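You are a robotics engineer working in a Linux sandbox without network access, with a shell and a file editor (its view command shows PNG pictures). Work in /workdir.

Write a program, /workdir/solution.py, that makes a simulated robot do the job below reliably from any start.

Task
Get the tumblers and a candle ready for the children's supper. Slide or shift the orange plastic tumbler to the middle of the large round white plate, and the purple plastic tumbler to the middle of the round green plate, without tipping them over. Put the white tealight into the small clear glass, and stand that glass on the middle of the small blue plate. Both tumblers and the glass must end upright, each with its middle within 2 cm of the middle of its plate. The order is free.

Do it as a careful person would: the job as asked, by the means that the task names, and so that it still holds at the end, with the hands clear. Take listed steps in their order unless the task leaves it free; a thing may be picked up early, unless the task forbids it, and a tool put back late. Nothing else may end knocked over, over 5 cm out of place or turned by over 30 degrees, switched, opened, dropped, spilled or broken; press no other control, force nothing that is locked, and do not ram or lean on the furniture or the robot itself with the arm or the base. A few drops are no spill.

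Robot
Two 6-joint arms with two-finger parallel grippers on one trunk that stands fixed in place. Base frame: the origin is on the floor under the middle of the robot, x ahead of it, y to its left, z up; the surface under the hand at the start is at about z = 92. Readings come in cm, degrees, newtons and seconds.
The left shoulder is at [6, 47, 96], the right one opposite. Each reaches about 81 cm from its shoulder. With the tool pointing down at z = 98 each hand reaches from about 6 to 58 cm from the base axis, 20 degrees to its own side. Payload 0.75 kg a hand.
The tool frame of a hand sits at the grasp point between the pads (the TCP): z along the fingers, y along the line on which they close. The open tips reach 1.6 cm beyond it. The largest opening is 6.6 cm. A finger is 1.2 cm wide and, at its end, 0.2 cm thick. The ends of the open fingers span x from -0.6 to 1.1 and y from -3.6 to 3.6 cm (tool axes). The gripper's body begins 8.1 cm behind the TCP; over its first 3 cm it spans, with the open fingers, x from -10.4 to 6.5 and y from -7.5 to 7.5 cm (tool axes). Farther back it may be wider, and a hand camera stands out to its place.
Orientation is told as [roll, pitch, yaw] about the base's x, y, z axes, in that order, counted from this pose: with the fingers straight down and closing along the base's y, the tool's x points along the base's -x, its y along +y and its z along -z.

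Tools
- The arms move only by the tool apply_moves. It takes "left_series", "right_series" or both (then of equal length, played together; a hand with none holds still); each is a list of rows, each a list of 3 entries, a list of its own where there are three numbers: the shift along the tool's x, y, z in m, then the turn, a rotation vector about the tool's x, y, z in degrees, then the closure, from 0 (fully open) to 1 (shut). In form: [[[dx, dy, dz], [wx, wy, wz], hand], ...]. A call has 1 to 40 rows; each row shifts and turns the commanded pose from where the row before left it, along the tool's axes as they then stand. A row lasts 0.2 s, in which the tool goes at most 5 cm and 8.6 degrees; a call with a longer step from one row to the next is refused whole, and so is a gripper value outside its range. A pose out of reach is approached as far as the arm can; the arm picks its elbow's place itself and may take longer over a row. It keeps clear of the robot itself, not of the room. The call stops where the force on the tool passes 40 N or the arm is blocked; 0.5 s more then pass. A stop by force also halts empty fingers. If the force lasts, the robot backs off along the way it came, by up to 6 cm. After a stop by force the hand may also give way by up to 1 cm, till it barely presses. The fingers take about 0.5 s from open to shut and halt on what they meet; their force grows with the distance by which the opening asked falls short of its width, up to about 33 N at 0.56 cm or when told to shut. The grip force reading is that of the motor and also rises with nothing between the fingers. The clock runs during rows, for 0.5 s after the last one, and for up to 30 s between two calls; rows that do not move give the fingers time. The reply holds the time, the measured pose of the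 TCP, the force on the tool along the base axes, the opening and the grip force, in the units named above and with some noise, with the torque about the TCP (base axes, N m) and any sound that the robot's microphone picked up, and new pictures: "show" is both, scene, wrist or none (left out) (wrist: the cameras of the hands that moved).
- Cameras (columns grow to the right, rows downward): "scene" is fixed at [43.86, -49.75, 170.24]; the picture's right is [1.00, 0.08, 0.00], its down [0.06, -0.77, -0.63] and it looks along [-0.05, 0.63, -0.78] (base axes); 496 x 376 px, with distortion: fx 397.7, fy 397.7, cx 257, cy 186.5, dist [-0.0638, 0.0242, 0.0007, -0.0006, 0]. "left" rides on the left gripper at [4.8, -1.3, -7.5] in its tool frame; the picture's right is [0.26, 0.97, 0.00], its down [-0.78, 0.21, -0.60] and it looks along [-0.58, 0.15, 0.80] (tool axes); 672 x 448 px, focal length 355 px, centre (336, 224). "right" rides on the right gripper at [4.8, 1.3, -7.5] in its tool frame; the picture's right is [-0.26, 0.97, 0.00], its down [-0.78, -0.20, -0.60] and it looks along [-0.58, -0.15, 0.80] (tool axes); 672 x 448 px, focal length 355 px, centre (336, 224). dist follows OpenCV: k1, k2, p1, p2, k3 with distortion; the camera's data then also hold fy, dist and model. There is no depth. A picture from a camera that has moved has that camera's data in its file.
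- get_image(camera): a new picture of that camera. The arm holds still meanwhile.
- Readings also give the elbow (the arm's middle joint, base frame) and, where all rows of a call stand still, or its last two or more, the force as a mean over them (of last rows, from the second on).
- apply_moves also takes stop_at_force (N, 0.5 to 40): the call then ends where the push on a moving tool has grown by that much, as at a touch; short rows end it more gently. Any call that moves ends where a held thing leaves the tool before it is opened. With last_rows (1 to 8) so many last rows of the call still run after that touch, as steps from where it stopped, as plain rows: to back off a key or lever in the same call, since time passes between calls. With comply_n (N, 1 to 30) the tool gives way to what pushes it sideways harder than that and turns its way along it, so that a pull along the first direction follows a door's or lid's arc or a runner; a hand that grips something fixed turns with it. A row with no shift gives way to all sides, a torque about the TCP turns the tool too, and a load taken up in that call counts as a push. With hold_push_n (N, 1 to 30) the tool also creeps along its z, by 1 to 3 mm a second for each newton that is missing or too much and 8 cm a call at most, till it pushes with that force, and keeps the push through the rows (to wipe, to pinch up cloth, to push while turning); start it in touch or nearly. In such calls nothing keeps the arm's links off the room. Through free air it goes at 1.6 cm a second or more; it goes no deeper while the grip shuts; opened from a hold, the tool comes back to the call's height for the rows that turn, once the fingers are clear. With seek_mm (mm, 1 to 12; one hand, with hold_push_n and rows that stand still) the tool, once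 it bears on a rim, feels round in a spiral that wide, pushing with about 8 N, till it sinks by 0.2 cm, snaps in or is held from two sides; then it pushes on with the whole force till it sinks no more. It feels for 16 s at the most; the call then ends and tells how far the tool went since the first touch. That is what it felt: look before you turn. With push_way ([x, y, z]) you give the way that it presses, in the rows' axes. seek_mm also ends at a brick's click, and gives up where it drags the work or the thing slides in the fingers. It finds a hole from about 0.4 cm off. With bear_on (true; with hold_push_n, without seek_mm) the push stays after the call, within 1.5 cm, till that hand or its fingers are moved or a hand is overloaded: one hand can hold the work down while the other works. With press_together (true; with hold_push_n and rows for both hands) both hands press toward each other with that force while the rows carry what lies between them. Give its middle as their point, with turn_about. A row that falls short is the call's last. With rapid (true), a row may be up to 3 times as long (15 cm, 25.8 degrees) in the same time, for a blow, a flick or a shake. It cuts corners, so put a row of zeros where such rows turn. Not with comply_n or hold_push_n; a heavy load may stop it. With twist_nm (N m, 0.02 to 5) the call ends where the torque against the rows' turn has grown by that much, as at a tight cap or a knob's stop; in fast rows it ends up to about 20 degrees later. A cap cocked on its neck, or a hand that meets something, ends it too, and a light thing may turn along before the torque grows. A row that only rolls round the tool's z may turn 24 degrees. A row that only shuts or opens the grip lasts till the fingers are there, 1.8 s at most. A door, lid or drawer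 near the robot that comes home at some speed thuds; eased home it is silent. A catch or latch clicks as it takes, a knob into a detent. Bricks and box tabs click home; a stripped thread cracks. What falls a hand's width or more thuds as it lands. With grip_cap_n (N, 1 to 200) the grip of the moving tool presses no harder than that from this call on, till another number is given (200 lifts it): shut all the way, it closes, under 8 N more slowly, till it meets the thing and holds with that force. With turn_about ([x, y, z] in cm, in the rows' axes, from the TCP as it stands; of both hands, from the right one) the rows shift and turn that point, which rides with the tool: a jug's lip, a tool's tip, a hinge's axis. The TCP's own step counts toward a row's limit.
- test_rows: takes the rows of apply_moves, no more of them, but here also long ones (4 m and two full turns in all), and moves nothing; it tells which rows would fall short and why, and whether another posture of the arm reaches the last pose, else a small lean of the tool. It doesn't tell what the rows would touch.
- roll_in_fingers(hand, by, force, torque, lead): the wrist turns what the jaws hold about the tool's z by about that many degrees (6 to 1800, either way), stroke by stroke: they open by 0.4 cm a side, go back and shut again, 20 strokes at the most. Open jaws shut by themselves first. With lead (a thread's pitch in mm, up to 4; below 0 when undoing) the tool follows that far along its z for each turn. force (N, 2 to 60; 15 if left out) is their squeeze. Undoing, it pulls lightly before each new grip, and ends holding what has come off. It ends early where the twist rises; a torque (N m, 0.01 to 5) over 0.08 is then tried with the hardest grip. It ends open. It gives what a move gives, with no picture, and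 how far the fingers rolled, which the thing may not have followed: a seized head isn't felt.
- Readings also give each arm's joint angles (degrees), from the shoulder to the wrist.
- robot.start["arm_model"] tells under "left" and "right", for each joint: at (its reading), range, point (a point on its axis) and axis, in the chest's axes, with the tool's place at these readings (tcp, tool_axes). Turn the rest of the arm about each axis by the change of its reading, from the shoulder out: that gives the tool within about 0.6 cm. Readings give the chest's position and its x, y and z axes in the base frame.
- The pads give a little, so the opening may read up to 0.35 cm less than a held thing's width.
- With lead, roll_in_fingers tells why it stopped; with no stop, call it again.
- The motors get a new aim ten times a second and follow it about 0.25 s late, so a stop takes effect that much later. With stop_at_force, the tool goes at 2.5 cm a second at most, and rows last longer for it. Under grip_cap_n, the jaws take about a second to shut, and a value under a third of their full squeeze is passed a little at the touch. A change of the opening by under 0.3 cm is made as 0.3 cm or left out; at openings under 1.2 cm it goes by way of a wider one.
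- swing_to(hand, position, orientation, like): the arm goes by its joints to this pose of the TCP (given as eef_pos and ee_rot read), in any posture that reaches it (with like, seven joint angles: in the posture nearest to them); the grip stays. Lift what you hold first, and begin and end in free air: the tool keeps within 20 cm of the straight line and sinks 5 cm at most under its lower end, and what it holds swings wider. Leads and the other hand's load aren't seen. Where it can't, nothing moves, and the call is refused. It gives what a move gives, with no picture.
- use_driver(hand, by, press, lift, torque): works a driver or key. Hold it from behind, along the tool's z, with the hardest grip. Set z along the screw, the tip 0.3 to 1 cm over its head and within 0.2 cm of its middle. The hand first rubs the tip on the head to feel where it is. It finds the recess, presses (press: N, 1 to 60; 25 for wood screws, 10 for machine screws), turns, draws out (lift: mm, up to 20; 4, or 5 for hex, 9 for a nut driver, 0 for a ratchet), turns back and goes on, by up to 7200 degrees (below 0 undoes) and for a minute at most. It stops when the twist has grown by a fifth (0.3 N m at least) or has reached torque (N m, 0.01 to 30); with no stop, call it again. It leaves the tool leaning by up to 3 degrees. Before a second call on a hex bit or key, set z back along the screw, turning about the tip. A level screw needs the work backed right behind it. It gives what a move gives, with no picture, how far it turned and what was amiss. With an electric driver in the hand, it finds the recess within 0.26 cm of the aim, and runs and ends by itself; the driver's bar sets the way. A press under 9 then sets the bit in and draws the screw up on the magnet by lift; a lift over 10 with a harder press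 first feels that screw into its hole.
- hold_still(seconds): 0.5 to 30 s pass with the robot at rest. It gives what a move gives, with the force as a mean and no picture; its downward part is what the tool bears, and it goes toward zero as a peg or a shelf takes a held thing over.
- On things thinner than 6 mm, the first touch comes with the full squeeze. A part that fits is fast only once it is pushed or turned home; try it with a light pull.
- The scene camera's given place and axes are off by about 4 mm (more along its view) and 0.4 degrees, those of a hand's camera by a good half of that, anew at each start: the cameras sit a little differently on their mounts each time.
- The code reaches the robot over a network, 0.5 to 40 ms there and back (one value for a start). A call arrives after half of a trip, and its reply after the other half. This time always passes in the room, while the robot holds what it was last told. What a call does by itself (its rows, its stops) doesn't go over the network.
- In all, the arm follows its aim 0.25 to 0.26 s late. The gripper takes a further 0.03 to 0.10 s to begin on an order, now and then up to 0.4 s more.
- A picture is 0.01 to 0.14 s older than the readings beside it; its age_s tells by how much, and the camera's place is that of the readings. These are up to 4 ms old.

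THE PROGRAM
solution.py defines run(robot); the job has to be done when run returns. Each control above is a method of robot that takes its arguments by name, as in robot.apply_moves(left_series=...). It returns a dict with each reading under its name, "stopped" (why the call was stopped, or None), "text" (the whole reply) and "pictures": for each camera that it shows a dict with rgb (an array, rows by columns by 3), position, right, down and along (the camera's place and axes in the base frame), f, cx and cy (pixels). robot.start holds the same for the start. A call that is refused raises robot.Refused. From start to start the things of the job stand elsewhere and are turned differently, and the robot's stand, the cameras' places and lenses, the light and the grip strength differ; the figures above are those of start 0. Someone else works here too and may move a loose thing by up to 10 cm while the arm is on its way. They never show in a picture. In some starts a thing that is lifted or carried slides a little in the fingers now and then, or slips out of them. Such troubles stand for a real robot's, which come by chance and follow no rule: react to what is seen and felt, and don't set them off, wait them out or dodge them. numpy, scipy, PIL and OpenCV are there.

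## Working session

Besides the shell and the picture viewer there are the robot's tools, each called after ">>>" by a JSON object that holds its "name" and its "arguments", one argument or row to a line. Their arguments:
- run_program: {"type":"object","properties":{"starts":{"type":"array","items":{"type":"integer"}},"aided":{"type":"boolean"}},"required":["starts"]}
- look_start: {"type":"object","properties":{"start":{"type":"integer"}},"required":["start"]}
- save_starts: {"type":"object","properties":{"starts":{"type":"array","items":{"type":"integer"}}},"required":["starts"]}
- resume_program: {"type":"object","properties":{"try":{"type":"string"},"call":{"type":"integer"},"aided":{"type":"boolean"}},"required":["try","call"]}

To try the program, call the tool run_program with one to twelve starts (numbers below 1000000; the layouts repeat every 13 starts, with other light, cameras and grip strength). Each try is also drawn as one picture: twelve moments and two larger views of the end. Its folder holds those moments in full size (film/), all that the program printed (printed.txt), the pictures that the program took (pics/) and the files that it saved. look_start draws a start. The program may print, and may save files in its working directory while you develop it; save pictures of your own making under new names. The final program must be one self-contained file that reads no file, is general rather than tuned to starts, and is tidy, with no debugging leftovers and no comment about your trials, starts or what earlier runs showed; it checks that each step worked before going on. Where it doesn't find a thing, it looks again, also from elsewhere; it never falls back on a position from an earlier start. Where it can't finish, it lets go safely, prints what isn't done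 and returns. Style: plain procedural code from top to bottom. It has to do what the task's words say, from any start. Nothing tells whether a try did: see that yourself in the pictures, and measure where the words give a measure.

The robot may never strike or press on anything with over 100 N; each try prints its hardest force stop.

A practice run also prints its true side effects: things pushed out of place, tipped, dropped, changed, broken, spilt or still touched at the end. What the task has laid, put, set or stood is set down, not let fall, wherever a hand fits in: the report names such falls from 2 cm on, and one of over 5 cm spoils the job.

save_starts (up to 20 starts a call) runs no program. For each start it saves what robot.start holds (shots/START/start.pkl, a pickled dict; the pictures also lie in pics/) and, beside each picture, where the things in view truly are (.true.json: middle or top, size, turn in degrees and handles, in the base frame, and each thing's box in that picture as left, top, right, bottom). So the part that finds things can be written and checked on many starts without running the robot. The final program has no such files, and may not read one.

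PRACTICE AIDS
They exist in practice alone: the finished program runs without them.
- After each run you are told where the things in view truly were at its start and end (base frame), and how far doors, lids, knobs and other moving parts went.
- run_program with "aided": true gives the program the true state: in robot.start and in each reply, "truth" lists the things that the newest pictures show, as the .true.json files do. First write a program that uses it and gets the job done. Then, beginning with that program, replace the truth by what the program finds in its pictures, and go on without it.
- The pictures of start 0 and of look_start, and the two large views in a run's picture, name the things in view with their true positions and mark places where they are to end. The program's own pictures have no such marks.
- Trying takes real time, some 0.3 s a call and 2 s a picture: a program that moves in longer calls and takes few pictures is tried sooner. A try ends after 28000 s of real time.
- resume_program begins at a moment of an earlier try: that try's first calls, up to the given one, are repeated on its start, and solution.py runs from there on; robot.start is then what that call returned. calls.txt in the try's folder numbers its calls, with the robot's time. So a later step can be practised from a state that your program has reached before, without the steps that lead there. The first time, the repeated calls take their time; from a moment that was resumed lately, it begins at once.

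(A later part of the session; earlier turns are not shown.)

View /workdir/dev/m.png

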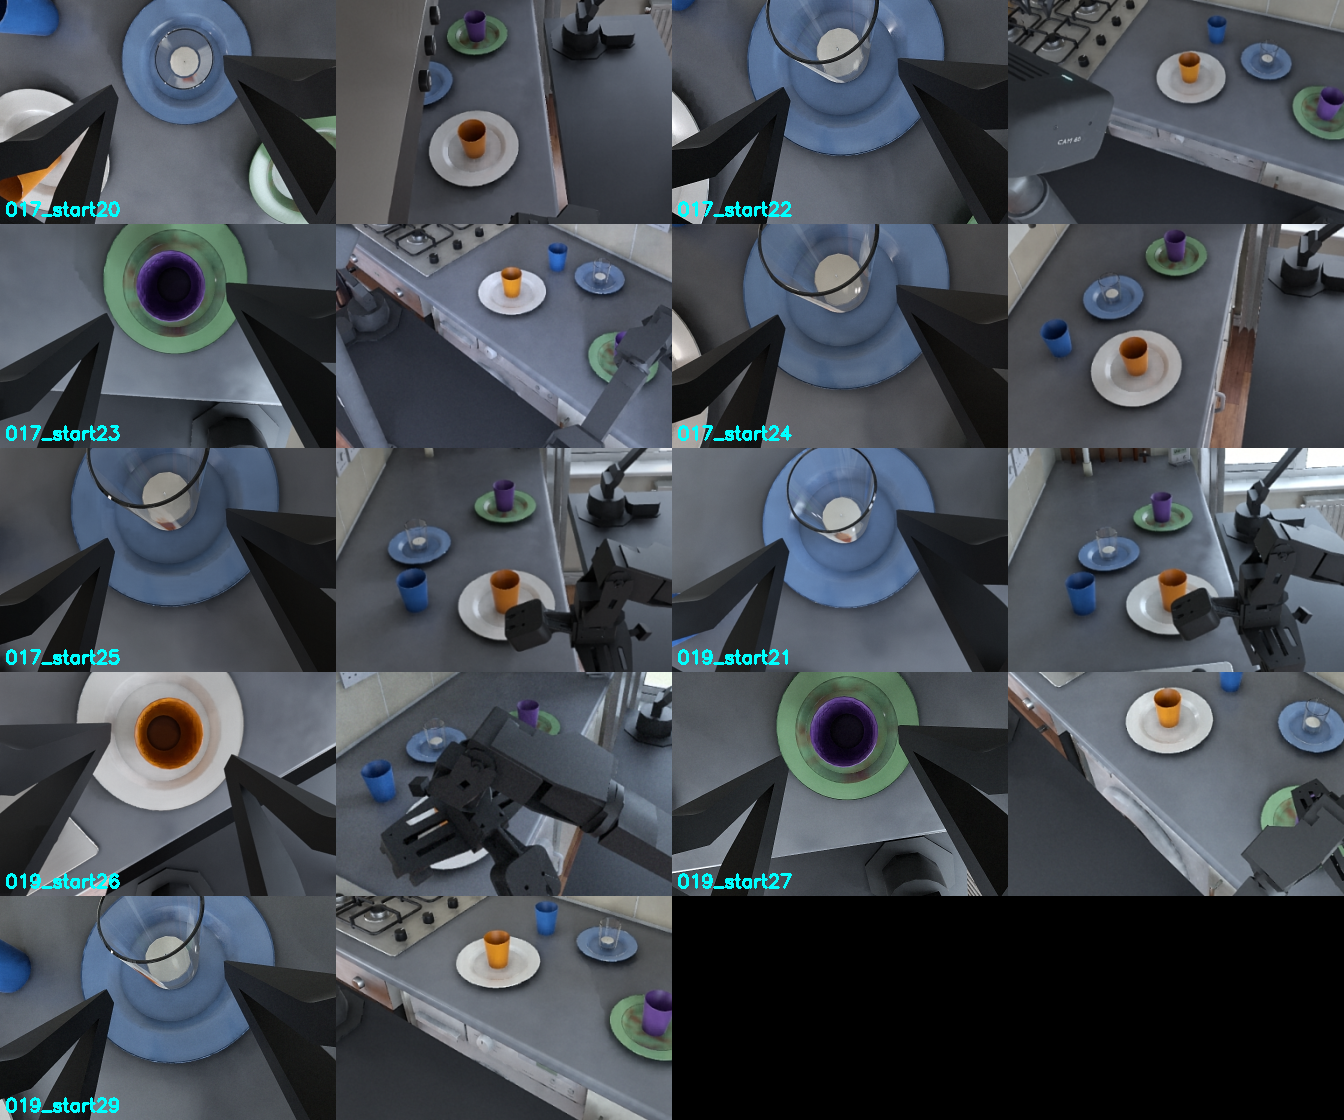

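>>> {"name": "run_program", "arguments": {
  "starts": [31,32,33,34,35,36,37,38,39,40,41,42]
}}

```text
start 31: the program ran to its end; ended at 185 s after 111 calls; force stops 0; side effects: none; picture: runs/020_start31/film.png
truly, at the start (base frame, cm): orange beaker middle [42.0, 28.3, 96.8], turned -90.0 degrees; plate5 top [42.0, 32.8, 92.5], turned -90.0 degrees; purple beaker middle [42.0, -7.9, 96.8], turned -90.0 degrees; dirty plate top [42.0, -11.2, 92.5], turned -90.0 degrees; tealight middle [27.1, 8.2, 92.7], turned 72.0 degrees; juice glass middle [44.4, 13.2, 96.0], turned -101.0 degrees; side plate4 top [66.1, 14.5, 92.5], turned 8.0 degrees; thermostat minus button middle [29.5, -70.7, 95.2], slid to -0.0 (shut 0.0, open 0.2); dinner plate middle [42.0, 32.8, 93.1], turned -90.0 degrees; room thermostat middle [28.6, -73.2, 96.8], turned -152.0 degrees; thermostat plus button middle [26.0, -72.6, 95.2], slid to -0.0 (shut 0.0, open 0.2); black filling valve middle [44.0, -73.4, 97.0], turned to 0.0 degrees (shut 0.0, open 90.0); gas hob front left knob middle [35.5, 46.5, 94.0], turned to 0.0 degrees (shut 0.0, open 160.0); gas hob back left knob middle [47.2, 46.5, 94.0], turned to 0.0 degrees (shut 0.0, open 160.0); green plate middle [42.0, -11.2, 93.1], turned -90.0 degrees; blue beaker middle [64.0, 30.8, 96.3], turned -90.0 degrees
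truly, at the end (base frame, cm): orange beaker middle [42.3, 32.9, 96.8], turned -90.0 degrees; plate5 top [42.0, 32.8, 92.5], turned -90.0 degrees; purple beaker middle [41.9, -11.6, 96.8], turned -90.0 degrees; tealight middle [66.3, 14.5, 94.1], turned 81.0 degrees; juice glass middle [66.4, 14.5, 96.5], turned -92.0 degrees; side plate4 top [66.1, 14.5, 92.5], turned 8.0 degrees; gas hob front left knob middle [35.5, 46.5, 94.0], turned to 0.0 degrees (shut 0.0, open 160.0); thermostat minus button middle [29.5, -70.7, 95.2], slid to -0.0 (shut 0.0, open 0.2); gas hob back left knob middle [47.2, 46.5, 94.0], turned to 0.0 degrees (shut 0.0, open 160.0); room thermostat middle [28.6, -73.2, 96.8], turned -152.0 degrees; thermostat plus button middle [26.0, -72.6, 95.2], slid to -0.0 (shut 0.0, open 0.2); dinner plate middle [42.0, 32.8, 93.1], turned -90.0 degrees; black filling valve middle [44.0, -73.4, 97.0], turned to 0.0 degrees (shut 0.0, open 90.0); oven temperature dial middle [21.8, 54.0, 81.2], turned to 0.0 degrees (shut 0.0, open 250.0); gas hob back right knob middle [58.8, 46.5, 94.0], turned to 0.0 degrees (shut 0.0, open 160.0); green plate middle [42.0, -11.2, 93.1], turned -90.0 degrees
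truly, parts that move: thermostat minus button slides from 0 (shut) to 2 (open) mm: -0 at the start, -0 to -0 on the way, -0 at the end; thermostat plus button slides from 0 (shut) to 2 (open) mm: -0 at the start, -0 to -0 on the way, -0 at the end; black filling valve turns from 0 (shut) to 90 (open) degrees: 0 at the start, 0 to 0 on the way, 0 at the end; gas hob front left knob turns from 0 (shut) to 160 (open) degrees: 0 at the start, 0 to 0 on the way, 0 at the end; gas hob back left knob turns from 0 (shut) to 160 (open) degrees: 0 at the start, 0 to 0 on the way, 0 at the end; gas hob back right knob turns from 0 (shut) to 160 (open) degrees: 0 at the start, 0 to 0 on the way, 0 at the end; gas hob front right knob turns from 0 (shut) to 160 (open) degrees: 0 at the start, 0 to 0 on the way, 0 at the end; oven temperature dial turns from 0 (shut) to 250 (open) degrees: 0 at the start, 0 to 0 on the way, 0 at the end
real 671 pics 30 86 moves 551 plans ['ora', 'pur', 'tea', 'gla'] stops 0 slid 0 lose 1 reach 0 look_at 0 grips ['5.73', '5.89', '3.65', '5.31']

start 32: the program ran to its end; ended at 184 s after 106 calls; force stops 0; side effects: none; picture: runs/020_start32/film.png
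truly, at the start (base frame, cm): orange beaker middle [42.0, 22.2, 96.8], turned -90.0 degrees; plate5 top [42.0, 26.7, 92.5], turned -90.0 degrees; purple beaker middle [42.0, -14.0, 96.8], turned -90.0 degrees; dirty plate top [42.0, -17.3, 92.5], turned -90.0 degrees; tealight middle [28.4, 7.6, 92.7], turned 105.0 degrees; juice glass middle [28.3, -0.5, 96.0], turned 144.0 degrees; side plate4 top [57.4, 3.5, 92.5], turned 93.0 degrees; dinner plate middle [42.0, 26.7, 93.1], turned -90.0 degrees; thermostat minus button middle [29.5, -75.7, 95.2], slid to -0.0 (shut 0.0, open 0.2); room thermostat middle [28.6, -78.2, 96.8], turned -152.0 degrees; gas hob front left knob middle [35.5, 41.5, 94.0], turned to 0.0 degrees (shut 0.0, open 160.0); green plate middle [42.0, -17.3, 93.1], turned -90.0 degrees; gas hob back left knob middle [47.2, 41.5, 94.0], turned to 0.0 degrees (shut 0.0, open 160.0); side plate middle [57.4, 3.5, 93.1], turned 93.0 degrees; washing machine soap drawer middle [33.5, 21.6, 77.1], slid to 0.0 (shut 0.0, open 18.0)
truly, at the end (base frame, cm): orange beaker middle [42.5, 26.5, 96.8], turned -93.0 degrees; plate5 top [42.0, 26.6, 92.5], turned -90.0 degrees; purple beaker middle [42.4, -17.2, 96.8], turned -90.0 degrees; tealight middle [57.7, 3.5, 94.1], turned 105.0 degrees; juice glass middle [57.8, 3.4, 96.5], turned 144.0 degrees; side plate4 top [57.4, 3.5, 92.5], turned 93.0 degrees; gas hob front left knob middle [35.5, 41.5, 94.0], turned to 0.0 degrees (shut 0.0, open 160.0); gas hob back left knob middle [47.2, 41.5, 94.0], turned to 0.0 degrees (shut 0.0, open 160.0); dinner plate middle [42.0, 26.6, 93.1], turned -90.0 degrees; room thermostat middle [28.6, -78.2, 96.8], turned -152.0 degrees; oven temperature dial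 middle [21.8, 49.0, 81.2], turned to 0.0 degrees (shut 0.0, open 250.0); gas hob back right knob middle [58.8, 41.5, 94.0], turned to 0.0 degrees (shut 0.0, open 160.0); black filling valve middle [44.0, -78.4, 97.0], turned to 0.0 degrees (shut 0.0, open 90.0); green plate middle [42.0, -17.3, 93.1], turned -90.0 degrees
truly, parts that move: thermostat minus button slides from 0 (shut) to 2 (open) mm: -0 at the start, -0 to -0 on the way, -0 at the end; gas hob front left knob turns from 0 (shut) to 160 (open) degrees: 0 at the start, 0 to 0 on the way, 0 at the end; gas hob back left knob turns from 0 (shut) to 160 (open) degrees: 0 at the start, 0 to 0 on the way, 0 at the end; washing machine soap drawer slides from 0 (shut) to 180 (open) mm: 0 at the start, 0 to 0 on the way, 0 at the end; gas hob back right knob turns from 0 (shut) to 160 (open) degrees: 0 at the start, 0 to 0 on the way, 0 at the end; oven temperature dial turns from 0 (shut) to 250 (open) degrees: 0 at the start, 0 to 0 on the way, 0 at the end; gas hob front right knob turns from 0 (shut) to 160 (open) degrees: 0 at the start, 0 to 0 on the way, 0 at the end; washer dryer wall switch turns from -7 (shut) to 7 (open) degrees: 7 at the start, 7 to 7 on the way, 7 at the end
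real 658 pics 31 92 moves 526 plans ['ora', 'pur', 'tea', 'gla'] stops 0 slid 0 lose 0 reach 0 look_at 0 grips ['5.65', '5.65', '3.65', '5.33']

start 33: the program ran to its end; ended at 163 s after 92 calls; force stops 0; side effects: none; picture: runs/020_start33/film.png
truly, at the start (base frame, cm): orange beaker middle [42.0, -1.6, 96.8], turned -90.0 degrees; plate5 top [42.0, 2.9, 92.5], turned -90.0 degrees; purple beaker middle [42.0, -37.8, 96.8], turned -90.0 degrees; dirty plate top [42.0, -41.1, 92.5], turned -90.0 degrees; tealight middle [29.3, -15.3, 92.7], turned -72.0 degrees; juice glass middle [43.9, -23.5, 96.0], turned 3.0 degrees; side plate4 top [57.7, -20.3, 92.5], turned 178.0 degrees; gas hob front left knob middle [35.5, 36.5, 94.0], turned to 0.0 degrees (shut 0.0, open 160.0); green plate middle [42.0, -41.1, 93.1], turned -90.0 degrees; gas hob back left knob middle [47.2, 36.5, 94.0], turned to 0.0 degrees (shut 0.0, open 160.0); oven temperature dial middle [21.8, 44.0, 81.2], turned to 0.0 degrees (shut 0.0, open 250.0); gas hob back right knob middle [58.8, 36.5, 94.0], turned to 0.0 degrees (shut 0.0, open 160.0); washing machine start button middle [27.1, -27.1, 76.7], slid to -0.0 (shut 0.0, open 0.2); side plate middle [57.7, -20.3, 93.1], turned 178.0 degrees; washing machine power button middle [27.1, -22.1, 76.7], slid to -0.0 (shut 0.0, open 0.2)
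truly, at the end (base frame, cm): orange beaker middle [42.1, 3.2, 96.8], turned -91.0 degrees; plate5 top [42.0, 2.8, 92.5], turned -90.0 degrees; purple beaker middle [42.3, -41.2, 96.8], turned -90.0 degrees; dirty plate top [42.0, -41.1, 92.5], turned -90.0 degrees; juice glass middle [57.9, -20.2, 96.5], turned 4.0 degrees; side plate4 top [57.7, -20.3, 92.5], turned 178.0 degrees; gas hob front left knob middle [35.5, 36.5, 94.0], turned to 0.0 degrees (shut 0.0, open 160.0); green plate middle [42.0, -41.1, 93.1], turned -90.0 degrees; gas hob back left knob middle [47.2, 36.5, 94.0], turned to 0.0 degrees (shut 0.0, open 160.0); oven temperature dial middle [21.8, 44.0, 81.2], turned to 0.0 degrees (shut 0.0, open 250.0); gas hob back right knob middle [58.8, 36.5, 94.0], turned to 0.0 degrees (shut 0.0, open 160.0); room thermostat middle [28.6, -83.2, 96.8], turned -152.0 degrees
truly, parts that move: gas hob front left knob turns from 0 (shut) to 160 (open) degrees: 0 at the start, 0 to 0 on the way, 0 at the end; gas hob back left knob turns from 0 (shut) to 160 (open) degrees: 0 at the start, 0 to 0 on the way, 0 at the end; oven temperature dial turns from 0 (shut) to 250 (open) degrees: 0 at the start, 0 to 0 on the way, 0 at the end; gas hob back right knob turns from 0 (shut) to 160 (open) degrees: 0 at the start, 0 to 0 on the way, 0 at the end; washing machine start button slides from 0 (shut) to 2 (open) mm: -0 at the start, -0 to -0 on the way, -0 at the end; washing machine power button slides from 0 (shut) to 2 (open) mm: -0 at the start, -0 to -0 on the way, -0 at the end; washing machine program dial turns from 0 (shut) to 315 (open) degrees: 0 at the start, 0 to 0 on the way, 0 at the end; washing machine soap drawer slides from 0 (shut) to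 180 (open) mm: 0 at the start, 0 to 0 on the way, 0 at the end
real 585 pics 28 78 moves 471 plans ['ora', 'pur', 'tea', 'gla'] stops 0 slid 0 lose 0 reach 0 look_at 0 grips ['5.81', '5.85', '3.66', '5.37']

start 34: the program ran to its end; ended at 157 s after 88 calls; force stops 0; side effects: none; picture: runs/020_start34/film.png
truly, at the start (base frame, cm): orange beaker middle [38.7, -2.5, 96.8], turned -90.0 degrees; plate5 top [38.7, 2.0, 92.5], turned -90.0 degrees; purple beaker middle [38.7, -38.7, 96.8], turned -90.0 degrees; dirty plate top [38.7, -42.0, 92.5], turned -90.0 degrees; tealight middle [27.3, -22.4, 92.7], turned -137.0 degrees; juice glass middle [39.4, -24.9, 96.0], turned -71.0 degrees; side plate4 top [55.6, -21.7, 92.5], turned -92.0 degrees; green plate middle [38.7, -42.0, 93.1], turned -90.0 degrees; gas hob front left knob middle [35.5, 26.5, 94.0], turned to 0.0 degrees (shut 0.0, open 160.0); gas hob back left knob middle [47.2, 26.5, 94.0], turned to 0.0 degrees (shut 0.0, open 160.0); side plate middle [55.6, -21.7, 93.1], turned -92.0 degrees; oven temperature dial middle [21.8, 34.0, 81.2], turned to 0.0 degrees (shut 0.0, open 250.0); washing machine power button middle [27.1, -32.1, 76.7], slid to -0.0 (shut 0.0, open 0.2); dinner plate middle [38.7, 2.0, 93.1], turned -90.0 degrees; washing machine start button middle [27.1, -37.1, 76.7], slid to -0.0 (shut 0.0, open 0.2); gas hob back right knob middle [58.8, 26.5, 94.0], turned to 0.0 degrees (shut 0.0, open 160.0)
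truly, at the end (base frame, cm): orange beaker middle [39.0, 2.3, 96.8], turned -90.0 degrees; plate5 top [38.7, 2.0, 92.5], turned -90.0 degrees; purple beaker middle [38.2, -41.7, 96.8], turned -90.0 degrees; dirty plate top [38.7, -42.0, 92.5], turned -90.0 degrees; juice glass middle [55.9, -21.7, 96.5], turned -71.0 degrees; side plate4 top [55.6, -21.7, 92.5], turned -92.0 degrees; green plate middle [38.7, -42.0, 93.1], turned -90.0 degrees; gas hob front left knob middle [35.5, 26.5, 94.0], turned to 0.0 degrees (shut 0.0, open 160.0); gas hob back left knob middle [47.2, 26.5, 94.0], turned to 0.0 degrees (shut 0.0, open 160.0); oven temperature dial middle [21.8, 34.0, 81.2], turned to 0.0 degrees (shut 0.0, open 250.0); washing machine start button middle [27.1, -37.1, 76.7], slid to -0.0 (shut 0.0, open 0.2); gas hob back right knob middle [58.8, 26.5, 94.0], turned to 0.0 degrees (shut 0.0, open 160.0); washing machine power button middle [27.1, -32.1, 76.7], slid to -0.0 (shut 0.0, open 0.2)
truly, parts that move: gas hob front left knob turns from 0 (shut) to 160 (open) degrees: 0 at the start, 0 to 0 on the way, 0 at the end; gas hob back left knob turns from 0 (shut) to 160 (open) degrees: 0 at the start, 0 to 0 on the way, 0 at the end; oven temperature dial turns from 0 (shut) to 250 (open) degrees: 0 at the start, 0 to 0 on the way, 0 at the end; washing machine power button slides from 0 (shut) to 2 (open) mm: -0 at the start, -0 to -0 on the way, -0 at the end; washing machine start button slides from 0 (shut) to 2 (open) mm: -0 at the start, -0 to -0 on the way, -0 at the end; gas hob back right knob turns from 0 (shut) to 160 (open) degrees: 0 at the start, 0 to 0 on the way, 0 at the end; washing machine program dial turns from 0 (shut) to 315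 (open) degrees: 0 at the start, 0 to 0 on the way, 0 at the end; washing machine soap drawer slides from 0 (shut) to 180 (open) mm: 0 at the start, 0 to 0 on the way, 0 at the end
real 570 pics 27 76 moves 459 plans ['ora', 'pur', 'tea', 'gla'] stops 0 slid 0 lose 0 reach 0 look_at 1 grips ['5.82', '3.66', '5.3']

start 35: the program ran to its end; ended at 195 s after 124 calls; force stops 0; side effects: none; picture: runs/020_start35/film.png
truly, at the start (base frame, cm): orange beaker middle [42.0, -0.7, 96.8], turned -90.0 degrees; plate5 top [42.0, 3.8, 92.5], turned -90.0 degrees; purple beaker middle [42.0, -36.9, 96.8], turned -90.0 degrees; tealight middle [34.6, -15.9, 92.7], turned 125.0 degrees; juice glass middle [39.3, -24.0, 96.0], turned -35.0 degrees; side plate4 top [57.4, -18.5, 92.5], turned -4.0 degrees; gas hob front left knob middle [35.5, 41.5, 94.0], turned to 0.0 degrees (shut 0.0, open 160.0); gas hob back left knob middle [47.2, 41.5, 94.0], turned to 0.0 degrees (shut 0.0, open 160.0); green plate middle [42.0, -40.2, 93.1], turned -90.0 degrees; gas hob back right knob middle [58.8, 41.5, 94.0], turned to 0.0 degrees (shut 0.0, open 160.0); oven temperature dial middle [21.8, 49.0, 81.2], turned to 0.0 degrees (shut 0.0, open 250.0); side plate middle [57.4, -18.5, 93.1], turned -4.0 degrees; washing machine start button middle [27.1, -22.1, 76.7], slid to -0.0 (shut 0.0, open 0.2); washing machine power button middle [27.1, -17.1, 76.7], slid to -0.0 (shut 0.0, open 0.2); dinner plate middle [42.0, 3.8, 93.1], turned -90.0 degrees
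truly, at the end (base frame, cm): orange beaker middle [42.1, 4.0, 96.8], turned -89.0 degrees; plate5 top [42.0, 3.8, 92.5], turned -90.0 degrees; purple beaker middle [42.3, -40.0, 96.8], turned -90.0 degrees; dirty plate top [42.0, -40.2, 92.5], turned -90.0 degrees; juice glass middle [58.0, -18.2, 96.5], turned -31.0 degrees; side plate4 top [57.4, -18.5, 92.5], turned -4.0 degrees; gas hob front left knob middle [35.5, 41.5, 94.0], turned to 0.0 degrees (shut 0.0, open 160.0); green plate middle [42.0, -40.2, 93.1], turned -90.0 degrees; gas hob back left knob middle [47.2, 41.5, 94.0], turned to 0.0 degrees (shut 0.0, open 160.0); room thermostat middle [28.6, -78.2, 96.8], turned -152.0 degrees; gas hob back right knob middle [58.8, 41.5, 94.0], turned to 0.0 degrees (shut 0.0, open 160.0); oven temperature dial middle [21.8, 49.0, 81.2], turned to 0.0 degrees (shut 0.0, open 250.0)
truly, parts that move: gas hob front left knob turns from 0 (shut) to 160 (open) degrees: 0 at the start, 0 to 0 on the way, 0 at the end; gas hob back left knob turns from 0 (shut) to 160 (open) degrees: 0 at the start, 0 to 0 on the way, 0 at the end; gas hob back right knob turns from 0 (shut) to 160 (open) degrees: 0 at the start, 0 to 0 on the way, 0 at the end; oven temperature dial turns from 0 (shut) to 250 (open) degrees: 0 at the start, 0 to 0 on the way, 0 at the end; washing machine start button slides from 0 (shut) to 2 (open) mm: -0 at the start, -0 to -0 on the way, -0 at the end; washing machine power button slides from 0 (shut) to 2 (open) mm: -0 at the start, -0 to -0 on the way, -0 at the end; washing machine program dial turns from 0 (shut) to 315 (open) degrees: 0 at the start, 0 to 0 on the way, 0 at the end; washing machine soap drawer slides from 0 (shut) to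 180 (open) mm: 0 at the start, 0 to 0 on the way, 0 at the end
real 672 pics 33 89 moves 549 plans ['ora', 'pur', 'tea', 'gla'] stops 0 slid 1 lose 0 reach 0 look_at 1 grips ['5.85', '5.91', '3.66', '5.34']

start 36: the program ran to its end; ended at 183 s after 106 calls; force stops 0; side effects: none; picture: runs/020_start36/film.png
truly, at the start (base frame, cm): orange beaker middle [42.0, 7.9, 96.8], turned -90.0 degrees; plate5 top [42.0, 12.4, 92.5], turned -90.0 degrees; purple beaker middle [42.0, -28.3, 96.8], turned -90.0 degrees; dirty plate top [42.0, -31.6, 92.5], turned -90.0 degrees; tealight middle [33.2, -10.5, 92.7], turned -37.0 degrees; juice glass middle [42.5, -15.8, 96.0], turned 156.0 degrees; side plate4 top [67.8, -5.8, 92.5], turned 171.0 degrees; gas hob front left knob middle [35.5, 46.5, 94.0], turned to 0.0 degrees (shut 0.0, open 160.0); gas hob back left knob middle [47.2, 46.5, 94.0], turned to 0.0 degrees (shut 0.0, open 160.0); green plate middle [42.0, -31.6, 93.1], turned -90.0 degrees; gas hob back right knob middle [58.8, 46.5, 94.0], turned to 0.0 degrees (shut 0.0, open 160.0); dinner plate middle [42.0, 12.4, 93.1], turned -90.0 degrees
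truly, at the end (base frame, cm): orange beaker middle [41.9, 12.6, 96.8], turned -90.0 degrees; purple beaker middle [42.1, -31.7, 96.8], turned -91.0 degrees; dirty plate top [42.0, -31.6, 92.5], turned -90.0 degrees; juice glass middle [67.8, -6.3, 96.5], turned 155.0 degrees; side plate4 top [67.8, -5.8, 92.5], turned 171.0 degrees; gas hob front left knob middle [35.5, 46.5, 94.0], turned to 0.0 degrees (shut 0.0, open 160.0); gas hob back left knob middle [47.2, 46.5, 94.0], turned to 0.0 degrees (shut 0.0, open 160.0); room thermostat middle [28.6, -73.2, 96.8], turned -152.0 degrees; green plate middle [42.0, -31.6, 93.1], turned -90.0 degrees; black filling valve middle [44.0, -73.4, 97.0], turned to 0.0 degrees (shut 0.0, open 90.0); gas hob back right knob middle [58.8, 46.5, 94.0], turned to 0.0 degrees (shut 0.0, open 160.0); blue filling valve middle [55.0, -75.4, 113.0], turned to 0.0 degrees (shut 0.0, open 90.0); dinner plate middle [42.0, 12.4, 93.1], turned -90.0 degrees
truly, parts that move: gas hob front left knob turns from 0 (shut) to 160 (open) degrees: 0 at the start, 0 to 0 on the way, 0 at the end; gas hob back left knob turns from 0 (shut) to 160 (open) degrees: 0 at the start, 0 to 0 on the way, 0 at the end; gas hob back right knob turns from 0 (shut) to 160 (open) degrees: 0 at the start, 0 to 0 on the way, 0 at the end; black filling valve turns from 0 (shut) to 90 (open) degrees: 0 at the start, 0 to 0 on the way, 0 at the end; blue filling valve turns from 0 (shut) to 90 (open) degrees: 0 at the start, 0 to 0 on the way, 0 at the end
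real 647 pics 32 88 moves 518 plans ['ora', 'pur', 'tea', 'gla'] stops 0 slid 0 lose 0 reach 0 look_at 0 grips ['5.94', '5.69', '3.67', '5.38']

start 37: the program ran to its end; ended at 159 s after 92 calls; force stops 0; side effects: none; picture: runs/020_start37/film.png
truly, at the start (base frame, cm): orange beaker middle [47.0, 1.7, 96.8], turned -90.0 degrees; plate5 top [47.0, 6.2, 92.5], turned -90.0 degrees; purple beaker middle [47.0, -34.5, 96.8], turned -90.0 degrees; dirty plate top [47.0, -37.8, 92.5], turned -90.0 degrees; tealight middle [34.4, -15.2, 92.7], turned 13.0 degrees; juice glass middle [41.3, -17.5, 96.0], turned -91.0 degrees; side plate4 top [61.0, -15.8, 92.5], turned -90.0 degrees; gas hob front left knob middle [40.5, 41.5, 94.0], turned to 0.0 degrees (shut 0.0, open 160.0); gas hob back left knob middle [52.2, 41.5, 94.0], turned to 0.0 degrees (shut 0.0, open 160.0); green plate middle [47.0, -37.8, 93.1], turned -90.0 degrees; gas hob back right knob middle [63.8, 41.5, 94.0], turned to 0.0 degrees (shut 0.0, open 160.0); side plate middle [61.0, -15.8, 93.1], turned -90.0 degrees; dinner plate middle [47.0, 6.2, 93.1], turned -90.0 degrees
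truly, at the end (base frame, cm): orange beaker middle [47.1, 6.5, 96.8], turned -91.0 degrees; purple beaker middle [46.2, -37.9, 96.8], turned -78.0 degrees; dirty plate top [47.0, -37.8, 92.5], turned -90.0 degrees; juice glass middle [61.2, -15.8, 96.5], turned -90.0 degrees; side plate4 top [61.0, -15.8, 92.5], turned -90.0 degrees; gas hob front left knob middle [40.5, 41.5, 94.0], turned to 0.0 degrees (shut 0.0, open 160.0); gas hob back left knob middle [52.2, 41.5, 94.0], turned to 0.0 degrees (shut 0.0, open 160.0); green plate middle [47.0, -37.8, 93.1], turned -90.0 degrees; room thermostat middle [33.6, -78.2, 96.8], turned -152.0 degrees; gas hob back right knob middle [63.8, 41.5, 94.0], turned to 0.0 degrees (shut 0.0, open 160.0); black filling valve middle [49.0, -78.4, 97.0], turned to 0.0 degrees (shut 0.0, open 90.0)
truly, parts that move: gas hob front left knob turns from 0 (shut) to 160 (open) degrees: 0 at the start, 0 to 0 on the way, 0 at the end; gas hob back left knob turns from 0 (shut) to 160 (open) degrees: 0 at the start, 0 to 0 on the way, 0 at the end; gas hob back right knob turns from 0 (shut) to 160 (open) degrees: 0 at the start, 0 to 0 on the way, 0 at the end; black filling valve turns from 0 (shut) to 90 (open) degrees: 0 at the start, 0 to 0 on the way, 0 at the end
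real 590 pics 27 77 moves 479 plans ['ora', 'pur', 'tea', 'gla'] stops 0 slid 0 lose 0 reach 0 look_at 0 grips ['5.83', '5.83', '3.67', '5.35']

start 38: the program ran to its end; ended at 164 s after 92 calls; force stops 0; side effects: none; picture: runs/020_start38/film.png
truly, at the start (base frame, cm): orange beaker middle [41.9, 2.5, 96.8], turned -90.0 degrees; plate5 top [41.9, 7.0, 92.5], turned -90.0 degrees; purple beaker middle [41.9, -33.7, 96.8], turned -90.0 degrees; dirty plate top [41.9, -37.0, 92.5], turned -90.0 degrees; tealight middle [33.9, -8.8, 92.7], turned 25.0 degrees; juice glass middle [32.3, -16.5, 96.0], turned -177.0 degrees; side plate4 top [66.5, -17.2, 92.5], turned -163.0 degrees; green plate middle [41.9, -37.0, 93.1], turned -90.0 degrees; gas hob front left knob middle [40.5, 31.5, 94.0], turned to 0.0 degrees (shut 0.0, open 160.0); gas hob back left knob middle [52.2, 31.5, 94.0], turned to 0.0 degrees (shut 0.0, open 160.0); oven temperature dial middle [26.8, 39.0, 81.2], turned to 0.0 degrees (shut 0.0, open 250.0); washing machine power button middle [32.1, -27.1, 76.7], slid to -0.0 (shut 0.0, open 0.2); gas hob back right knob middle [63.8, 31.5, 94.0], turned to 0.0 degrees (shut 0.0, open 160.0)
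truly, at the end (base frame, cm): orange beaker middle [42.1, 7.0, 96.8], turned -91.0 degrees; plate5 top [41.9, 6.9, 92.5], turned -90.0 degrees; purple beaker middle [42.3, -37.2, 96.8], turned -90.0 degrees; dirty plate top [41.9, -37.0, 92.5], turned -90.0 degrees; juice glass middle [66.7, -17.2, 96.5], turned -174.0 degrees; side plate4 top [66.5, -17.2, 92.5], turned -163.0 degrees; gas hob front left knob middle [40.5, 31.5, 94.0], turned to 0.0 degrees (shut 0.0, open 160.0); green plate middle [41.9, -37.0, 93.1], turned -90.0 degrees; gas hob back left knob middle [52.2, 31.5, 94.0], turned to 0.0 degrees (shut 0.0, open 160.0); oven temperature dial middle [26.8, 39.0, 81.2], turned to 0.0 degrees (shut 0.0, open 250.0); gas hob back right knob middle [63.8, 31.5, 94.0], turned to 0.0 degrees (shut 0.0, open 160.0); oven mode dial middle [26.8, 72.0, 81.2], turned to 0.0 degrees (shut 0.0, open 240.0)
truly, parts that move: gas hob front left knob turns from 0 (shut) to 160 (open) degrees: 0 at the start, 0 to 0 on the way, 0 at the end; gas hob back left knob turns from 0 (shut) to 160 (open) degrees: 0 at the start, 0 to 0 on the way, 0 at the end; oven temperature dial turns from 0 (shut) to 250 (open) degrees: 0 at the start, 0 to 0 on the way, 0 at the end; washing machine power button slides from 0 (shut) to 2 (open) mm: -0 at the start, -0 to -0 on the way, -0 at the end; gas hob back right knob turns from 0 (shut) to 160 (open) degrees: 0 at the start, 0 to 0 on the way, 0 at the end; washing machine program dial turns from 0 (shut) to 315 (open) degrees: 0 at the start, 0 to 0 on the way, 0 at the end; washing machine soap drawer slides from 0 (shut) to 180 (open) mm: 0 at the start, 0 to 0 on the way, 0 at the end; oven mode dial turns from 0 (shut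) to 240 (open) degrees: 0 at the start, 0 to 0 on the way, 0 at the end
real 620 pics 27 78 moves 505 plans ['ora', 'pur', 'tea', 'gla'] stops 0 slid 0 lose 0 reach 0 look_at 0 grips ['5.8', '5.83', '3.64', '5.33']

start 39: the program ran to its end; ended at 179 s after 101 calls; force stops 0; side effects: none; picture: runs/020_start39/film.png
truly, at the start (base frame, cm): orange beaker middle [43.9, 22.5, 96.8], turned -90.0 degrees; plate5 top [43.9, 27.0, 92.5], turned -90.0 degrees; purple beaker middle [43.9, -13.7, 96.8], turned -90.0 degrees; dirty plate top [43.9, -17.0, 92.5], turned -90.0 degrees; tealight middle [41.4, 9.6, 92.7], turned 168.0 degrees; juice glass middle [42.0, -2.2, 96.0], turned -76.0 degrees; side plate4 top [65.2, 3.1, 92.5], turned -86.0 degrees; thermostat minus button middle [34.5, -65.7, 95.2], slid to -0.0 (shut 0.0, open 0.2); room thermostat middle [33.6, -68.2, 96.8], turned -152.0 degrees; thermostat plus button middle [31.0, -67.6, 95.2], slid to -0.0 (shut 0.0, open 0.2); dinner plate middle [43.9, 27.0, 93.1], turned -90.0 degrees; green plate middle [43.9, -17.0, 93.1], turned -90.0 degrees
truly, at the end (base frame, cm): orange beaker middle [44.1, 27.0, 96.8], turned -91.0 degrees; plate5 top [43.9, 27.0, 92.5], turned -90.0 degrees; purple beaker middle [44.4, -16.9, 96.8], turned -92.0 degrees; dirty plate top [43.9, -17.0, 92.5], turned -90.0 degrees; tealight middle [65.5, 3.2, 94.1], turned 170.0 degrees; juice glass middle [65.3, 3.1, 96.5], turned -67.0 degrees; side plate4 top [65.2, 3.1, 92.5], turned -86.0 degrees; gas hob front left knob middle [40.5, 51.5, 94.0], turned to 0.0 degrees (shut 0.0, open 160.0); room thermostat middle [33.6, -68.2, 96.8], turned -152.0 degrees; gas hob back left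 knob middle [52.2, 51.5, 94.0], turned to 0.0 degrees (shut 0.0, open 160.0); black filling valve middle [49.0, -68.4, 97.0], turned to 0.0 degrees (shut 0.0, open 90.0); dinner plate middle [43.9, 27.0, 93.1], turned -90.0 degrees; oven temperature dial middle [26.8, 59.0, 81.2], turned to 0.0 degrees (shut 0.0, open 250.0); gas hob back right knob middle [63.8, 51.5, 94.0], turned to 0.0 degrees (shut 0.0, open 160.0); green plate middle [43.9, -17.0, 93.1], turned -90.0 degrees
truly, parts that move: thermostat minus button slides from 0 (shut) to 2 (open) mm: -0 at the start, -0 to -0 on the way, -0 at the end; thermostat plus button slides from 0 (shut) to 2 (open) mm: -0 at the start, -0 to -0 on the way, -0 at the end; gas hob front left knob turns from 0 (shut) to 160 (open) degrees: 0 at the start, 0 to 0 on the way, 0 at the end; washing machine soap drawer slides from 0 (shut) to 180 (open) mm: 0 at the start, 0 to 0 on the way, 0 at the end; gas hob back left knob turns from 0 (shut) to 160 (open) degrees: 0 at the start, 0 to 0 on the way, 0 at the end; gas hob back right knob turns from 0 (shut) to 160 (open) degrees: 0 at the start, 0 to 0 on the way, 0 at the end; oven temperature dial turns from 0 (shut) to 250 (open) degrees: 0 at the start, 0 to 0 on the way, 0 at the end; right middle socket switch turns from -7 (shut) to 7 (open) degrees: -7 at the start, -7 to -7 on the way, -7 at the end
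real 650 pics 31 87 moves 524 plans ['ora', 'pur', 'tea', 'gla'] stops 0 slid 0 lose 0 reach 0 look_at 0 grips ['5.61', '5.65', '3.64', '5.47']

start 40: the program ran to its end; ended at 203 s after 115 calls; force stops 0; side effects: none; picture: runs/020_start40/film.png
truly, at the start (base frame, cm): orange beaker middle [42.0, -0.3, 96.8], turned -90.0 degrees; plate5 top [42.0, 4.2, 92.5], turned -90.0 degrees; purple beaker middle [42.0, -36.5, 96.8], turned -90.0 degrees; dirty plate top [42.0, -39.8, 92.5], turned -90.0 degrees; tealight middle [39.6, -11.9, 92.7], turned -14.0 degrees; juice glass middle [30.2, -22.1, 96.0], turned 80.0 degrees; side plate4 top [66.6, -24.1, 92.5], turned -148.0 degrees; gas hob front left knob middle [35.5, 41.5, 94.0], turned to 0.0 degrees (shut 0.0, open 160.0); gas hob back left knob middle [47.2, 41.5, 94.0], turned to 0.0 degrees (shut 0.0, open 160.0); green plate middle [42.0, -39.8, 93.1], turned -90.0 degrees; gas hob back right knob middle [58.8, 41.5, 94.0], turned to 0.0 degrees (shut 0.0, open 160.0)
truly, at the end (base frame, cm): orange beaker middle [42.0, 4.5, 96.8], turned -90.0 degrees; plate5 top [42.0, 4.2, 92.5], turned -90.0 degrees; purple beaker middle [42.3, -39.9, 96.8], turned -90.0 degrees; dirty plate top [42.0, -39.8, 92.5], turned -90.0 degrees; juice glass middle [67.1, -24.2, 96.5], turned 61.0 degrees; side plate4 top [66.6, -24.1, 92.5], turned -148.0 degrees; green plate middle [42.0, -39.8, 93.1], turned -90.0 degrees; room thermostat middle [28.6, -78.2, 96.8], turned -152.0 degrees; black filling valve middle [44.0, -78.4, 97.0], turned to 0.0 degrees (shut 0.0, open 90.0); blue filling valve middle [55.0, -80.4, 113.0], turned to 0.0 degrees (shut 0.0, open 90.0)
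truly, parts that move: gas hob front left knob turns from 0 (shut) to 160 (open) degrees: 0 at the start, 0 to 0 on the way, 0 at the end; gas hob back left knob turns from 0 (shut) to 160 (open) degrees: 0 at the start, 0 to 0 on the way, 0 at the end; gas hob back right knob turns from 0 (shut) to 160 (open) degrees: 0 at the start, 0 to 0 on the way, 0 at the end; black filling valve turns from 0 (shut) to 90 (open) degrees: 0 at the start, 0 to 0 on the way, 0 at the end; blue filling valve turns from 0 (shut) to 90 (open) degrees: 0 at the start, 0 to 0 on the way, 0 at the end; left middle socket switch turns from -7 (shut) to 7 (open) degrees: -7 at the start, -7 to -7 on the way, -7 at the end; right middle socket switch turns from -7 (shut) to 7 (open) degrees: -7 at the start, -7 to -7 on the way, -7 at the end; washer dryer wall switch turns from -7 (shut) to 7 (open) degrees: 7 at the start, 7 to 7 on the way, 7 at the end
real 720 pics 34 95 moves 586 plans ['ora', 'pur', 'tea', 'gla'] stops 0 slid 0 lose 0 reach 0 look_at 2 grips ['5.9', '5.83', '3.67', '5.26']

start 41: the program ran to its end; ended at 262 s after 137 calls; force stops 0; side effects: none; picture: runs/020_start41/film.png
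truly, at the start (base frame, cm): orange beaker middle [42.0, 17.3, 96.8], turned -90.0 degrees; purple beaker middle [42.0, -18.9, 96.8], turned -90.0 degrees; dirty plate top [42.0, -22.2, 92.5], turned -90.0 degrees; tealight middle [27.9, -5.0, 92.7], turned -108.0 degrees; juice glass middle [45.7, 4.4, 96.0], turned 108.0 degrees; side plate4 top [68.9, -5.3, 92.5], turned -80.0 degrees; gas hob front left knob middle [35.5, 51.5, 94.0], turned to 0.0 degrees (shut 0.0, open 160.0); thermostat minus button middle [29.5, -65.7, 95.2], slid to -0.0 (shut 0.0, open 0.2); gas hob back left knob middle [47.2, 51.5, 94.0], turned to 0.0 degrees (shut 0.0, open 160.0); room thermostat middle [28.6, -68.2, 96.8], turned -152.0 degrees; thermostat plus button middle [26.0, -67.6, 95.2], slid to -0.0 (shut 0.0, open 0.2); green plate middle [42.0, -22.2, 93.1], turned -90.0 degrees; dinner plate middle [42.0, 21.8, 93.1], turned -90.0 degrees; gas hob back right knob middle [58.8, 51.5, 94.0], turned to 0.0 degrees (shut 0.0, open 160.0); oven temperature dial middle [21.8, 59.0, 81.2], turned to 0.0 degrees (shut 0.0, open 250.0); washing machine soap drawer middle [33.5, 31.6, 77.1], slid to 0.0 (shut 0.0, open 18.0)
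truly, at the end (base frame, cm): orange beaker middle [42.3, 22.0, 96.8], turned -90.0 degrees; plate5 top [42.0, 21.8, 92.5], turned -90.0 degrees; purple beaker middle [42.3, -22.1, 96.8], turned -90.0 degrees; dirty plate top [42.0, -22.2, 92.5], turned -90.0 degrees; tealight middle [69.0, -5.6, 94.1], turned -138.0 degrees; juice glass middle [69.0, -5.3, 96.5], turned 90.0 degrees; side plate4 top [68.9, -5.3, 92.5], turned -80.0 degrees; gas hob front left knob middle [35.5, 51.5, 94.0], turned to 0.0 degrees (shut 0.0, open 160.0); room thermostat middle [28.6, -68.2, 96.8], turned -152.0 degrees; gas hob back left knob middle [47.2, 51.5, 94.0], turned to 0.0 degrees (shut 0.0, open 160.0); oven temperature dial middle [21.8, 59.0, 81.2], turned to 0.0 degrees (shut 0.0, open 250.0); dinner plate middle [42.0, 21.8, 93.1], turned -90.0 degrees; green plate middle [42.0, -22.2, 93.1], turned -90.0 degrees; gas hob back right knob middle [58.8, 51.5, 94.0], turned to 0.0 degrees (shut 0.0, open 160.0); washing machine soap drawer middle [33.5, 31.6, 77.1], slid to 0.0 (shut 0.0, open 18.0)
truly, parts that move: gas hob front left knob turns from 0 (shut) to 160 (open) degrees: 0 at the start, 0 to 0 on the way, 0 at the end; thermostat minus button slides from 0 (shut) to 2 (open) mm: -0 at the start, -0 to -0 on the way, -0 at the end; gas hob back left knob turns from 0 (shut) to 160 (open) degrees: 0 at the start, 0 to 0 on the way, 0 at the end; thermostat plus button slides from 0 (shut) to 2 (open) mm: -0 at the start, -0 to -0 on the way, -0 at the end; gas hob back right knob turns from 0 (shut) to 160 (open) degrees: 0 at the start, 0 to 0 on the way, 0 at the end; oven temperature dial turns from 0 (shut) to 250 (open) degrees: 0 at the start, 0 to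 0 on the way, 0 at the end; washing machine soap drawer slides from 0 (shut) to 180 (open) mm: 0 at the start, 0 to 0 on the way, 0 at the end; washing machine program dial turns from 0 (shut) to 315 (open) degrees: 0 at the start, 0 to 0 on the way, 0 at the end
real 923 pics 42 116 moves 761 plans ['ora', 'pur', 'tea', 'gla', 'gla'] stops 0 slid 0 lose 0 reach 0 look_at 6 grips ['5.67', '5.65', '3.63', '5.32', '5.62']

start 42: the program ran to its end; ended at 182 s after 102 calls; force stops 1, the hardest at 40 N; side effects: none; picture: runs/020_start42/film.png
truly, at the start (base frame, cm): orange beaker middle [42.0, 10.2, 96.8], turned -90.0 degrees; plate5 top [42.0, 14.7, 92.5], turned -90.0 degrees; purple beaker middle [42.0, -26.0, 96.8], turned -90.0 degrees; dirty plate top [42.0, -29.3, 92.5], turned -90.0 degrees; tealight middle [29.9, -12.9, 92.7], turned 6.0 degrees; juice glass middle [45.5, -12.4, 96.0], turned -38.0 degrees; side plate4 top [65.9, -6.9, 92.5], turned -14.0 degrees; gas hob front left knob middle [35.5, 46.5, 94.0], turned to 0.0 degrees (shut 0.0, open 160.0); gas hob back left knob middle [47.2, 46.5, 94.0], turned to 0.0 degrees (shut 0.0, open 160.0); green plate middle [42.0, -29.3, 93.1], turned -90.0 degrees; gas hob back right knob middle [58.8, 46.5, 94.0], turned to 0.0 degrees (shut 0.0, open 160.0); oven temperature dial middle [21.8, 54.0, 81.2], turned to 0.0 degrees (shut 0.0, open 250.0); washing machine start button middle [27.1, -17.1, 76.7], slid to -0.0 (shut 0.0, open 0.2); washing machine power button middle [27.1, -12.1, 76.7], slid to -0.0 (shut 0.0, open 0.2); dinner plate middle [42.0, 14.7, 93.1], turned -90.0 degrees
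truly, at the end (base frame, cm): orange beaker middle [42.2, 14.6, 96.8], turned -92.0 degrees; plate5 top [42.0, 14.7, 92.5], turned -90.0 degrees; purple beaker middle [42.4, -29.1, 96.8], turned -90.0 degrees; dirty plate top [42.0, -29.3, 92.5], turned -90.0 degrees; juice glass middle [66.3, -7.0, 96.5], turned -37.0 degrees; side plate4 top [65.9, -6.9, 92.5], turned -14.0 degrees; gas hob front left knob middle [35.5, 46.5, 94.0], turned to 0.0 degrees (shut 0.0, open 160.0); gas hob back left knob middle [47.2, 46.5, 94.0], turned to 0.0 degrees (shut 0.0, open 160.0); green plate middle [42.0, -29.3, 93.1], turned -90.0 degrees; oven temperature dial middle [21.8, 54.0, 81.2], turned to 0.0 degrees (shut 0.0, open 250.0); gas hob back right knob middle [58.8, 46.5, 94.0], turned to 0.0 degrees (shut 0.0, open 160.0)
truly, parts that move: gas hob front left knob turns from 0 (shut) to 160 (open) degrees: 0 at the start, 0 to 0 on the way, 0 at the end; gas hob back left knob turns from 0 (shut) to 160 (open) degrees: 0 at the start, 0 to 0 on the way, 0 at the end; gas hob back right knob turns from 0 (shut) to 160 (open) degrees: 0 at the start, 0 to 0 on the way, 0 at the end; oven temperature dial turns from 0 (shut) to 250 (open) degrees: 0 at the start, 0 to 0 on the way, 0 at the end; washing machine start button slides from 0 (shut) to 2 (open) mm: -0 at the start, -0 to -0 on the way, -0 at the end; washing machine power button slides from 0 (shut) to 2 (open) mm: -0 at the start, -0 to -0 on the way, -0 at the end; washing machine program dial turns from 0 (shut) to 315 (open) degrees: 0 at the start, 0 to 0 on the way, 0 at the end; washing machine soap drawer slides from 0 (shut) to 180 (open) mm: 0 at the start, 0 to 0 on the way, 0 at the end
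real 671 pics 29 87 moves 543 plans ['ora', 'pur', 'tea', 'gla'] stops 1 slid 0 lose 0 reach 0 look_at 0 grips ['5.77', '5.67', '3.67', '5.3']
```

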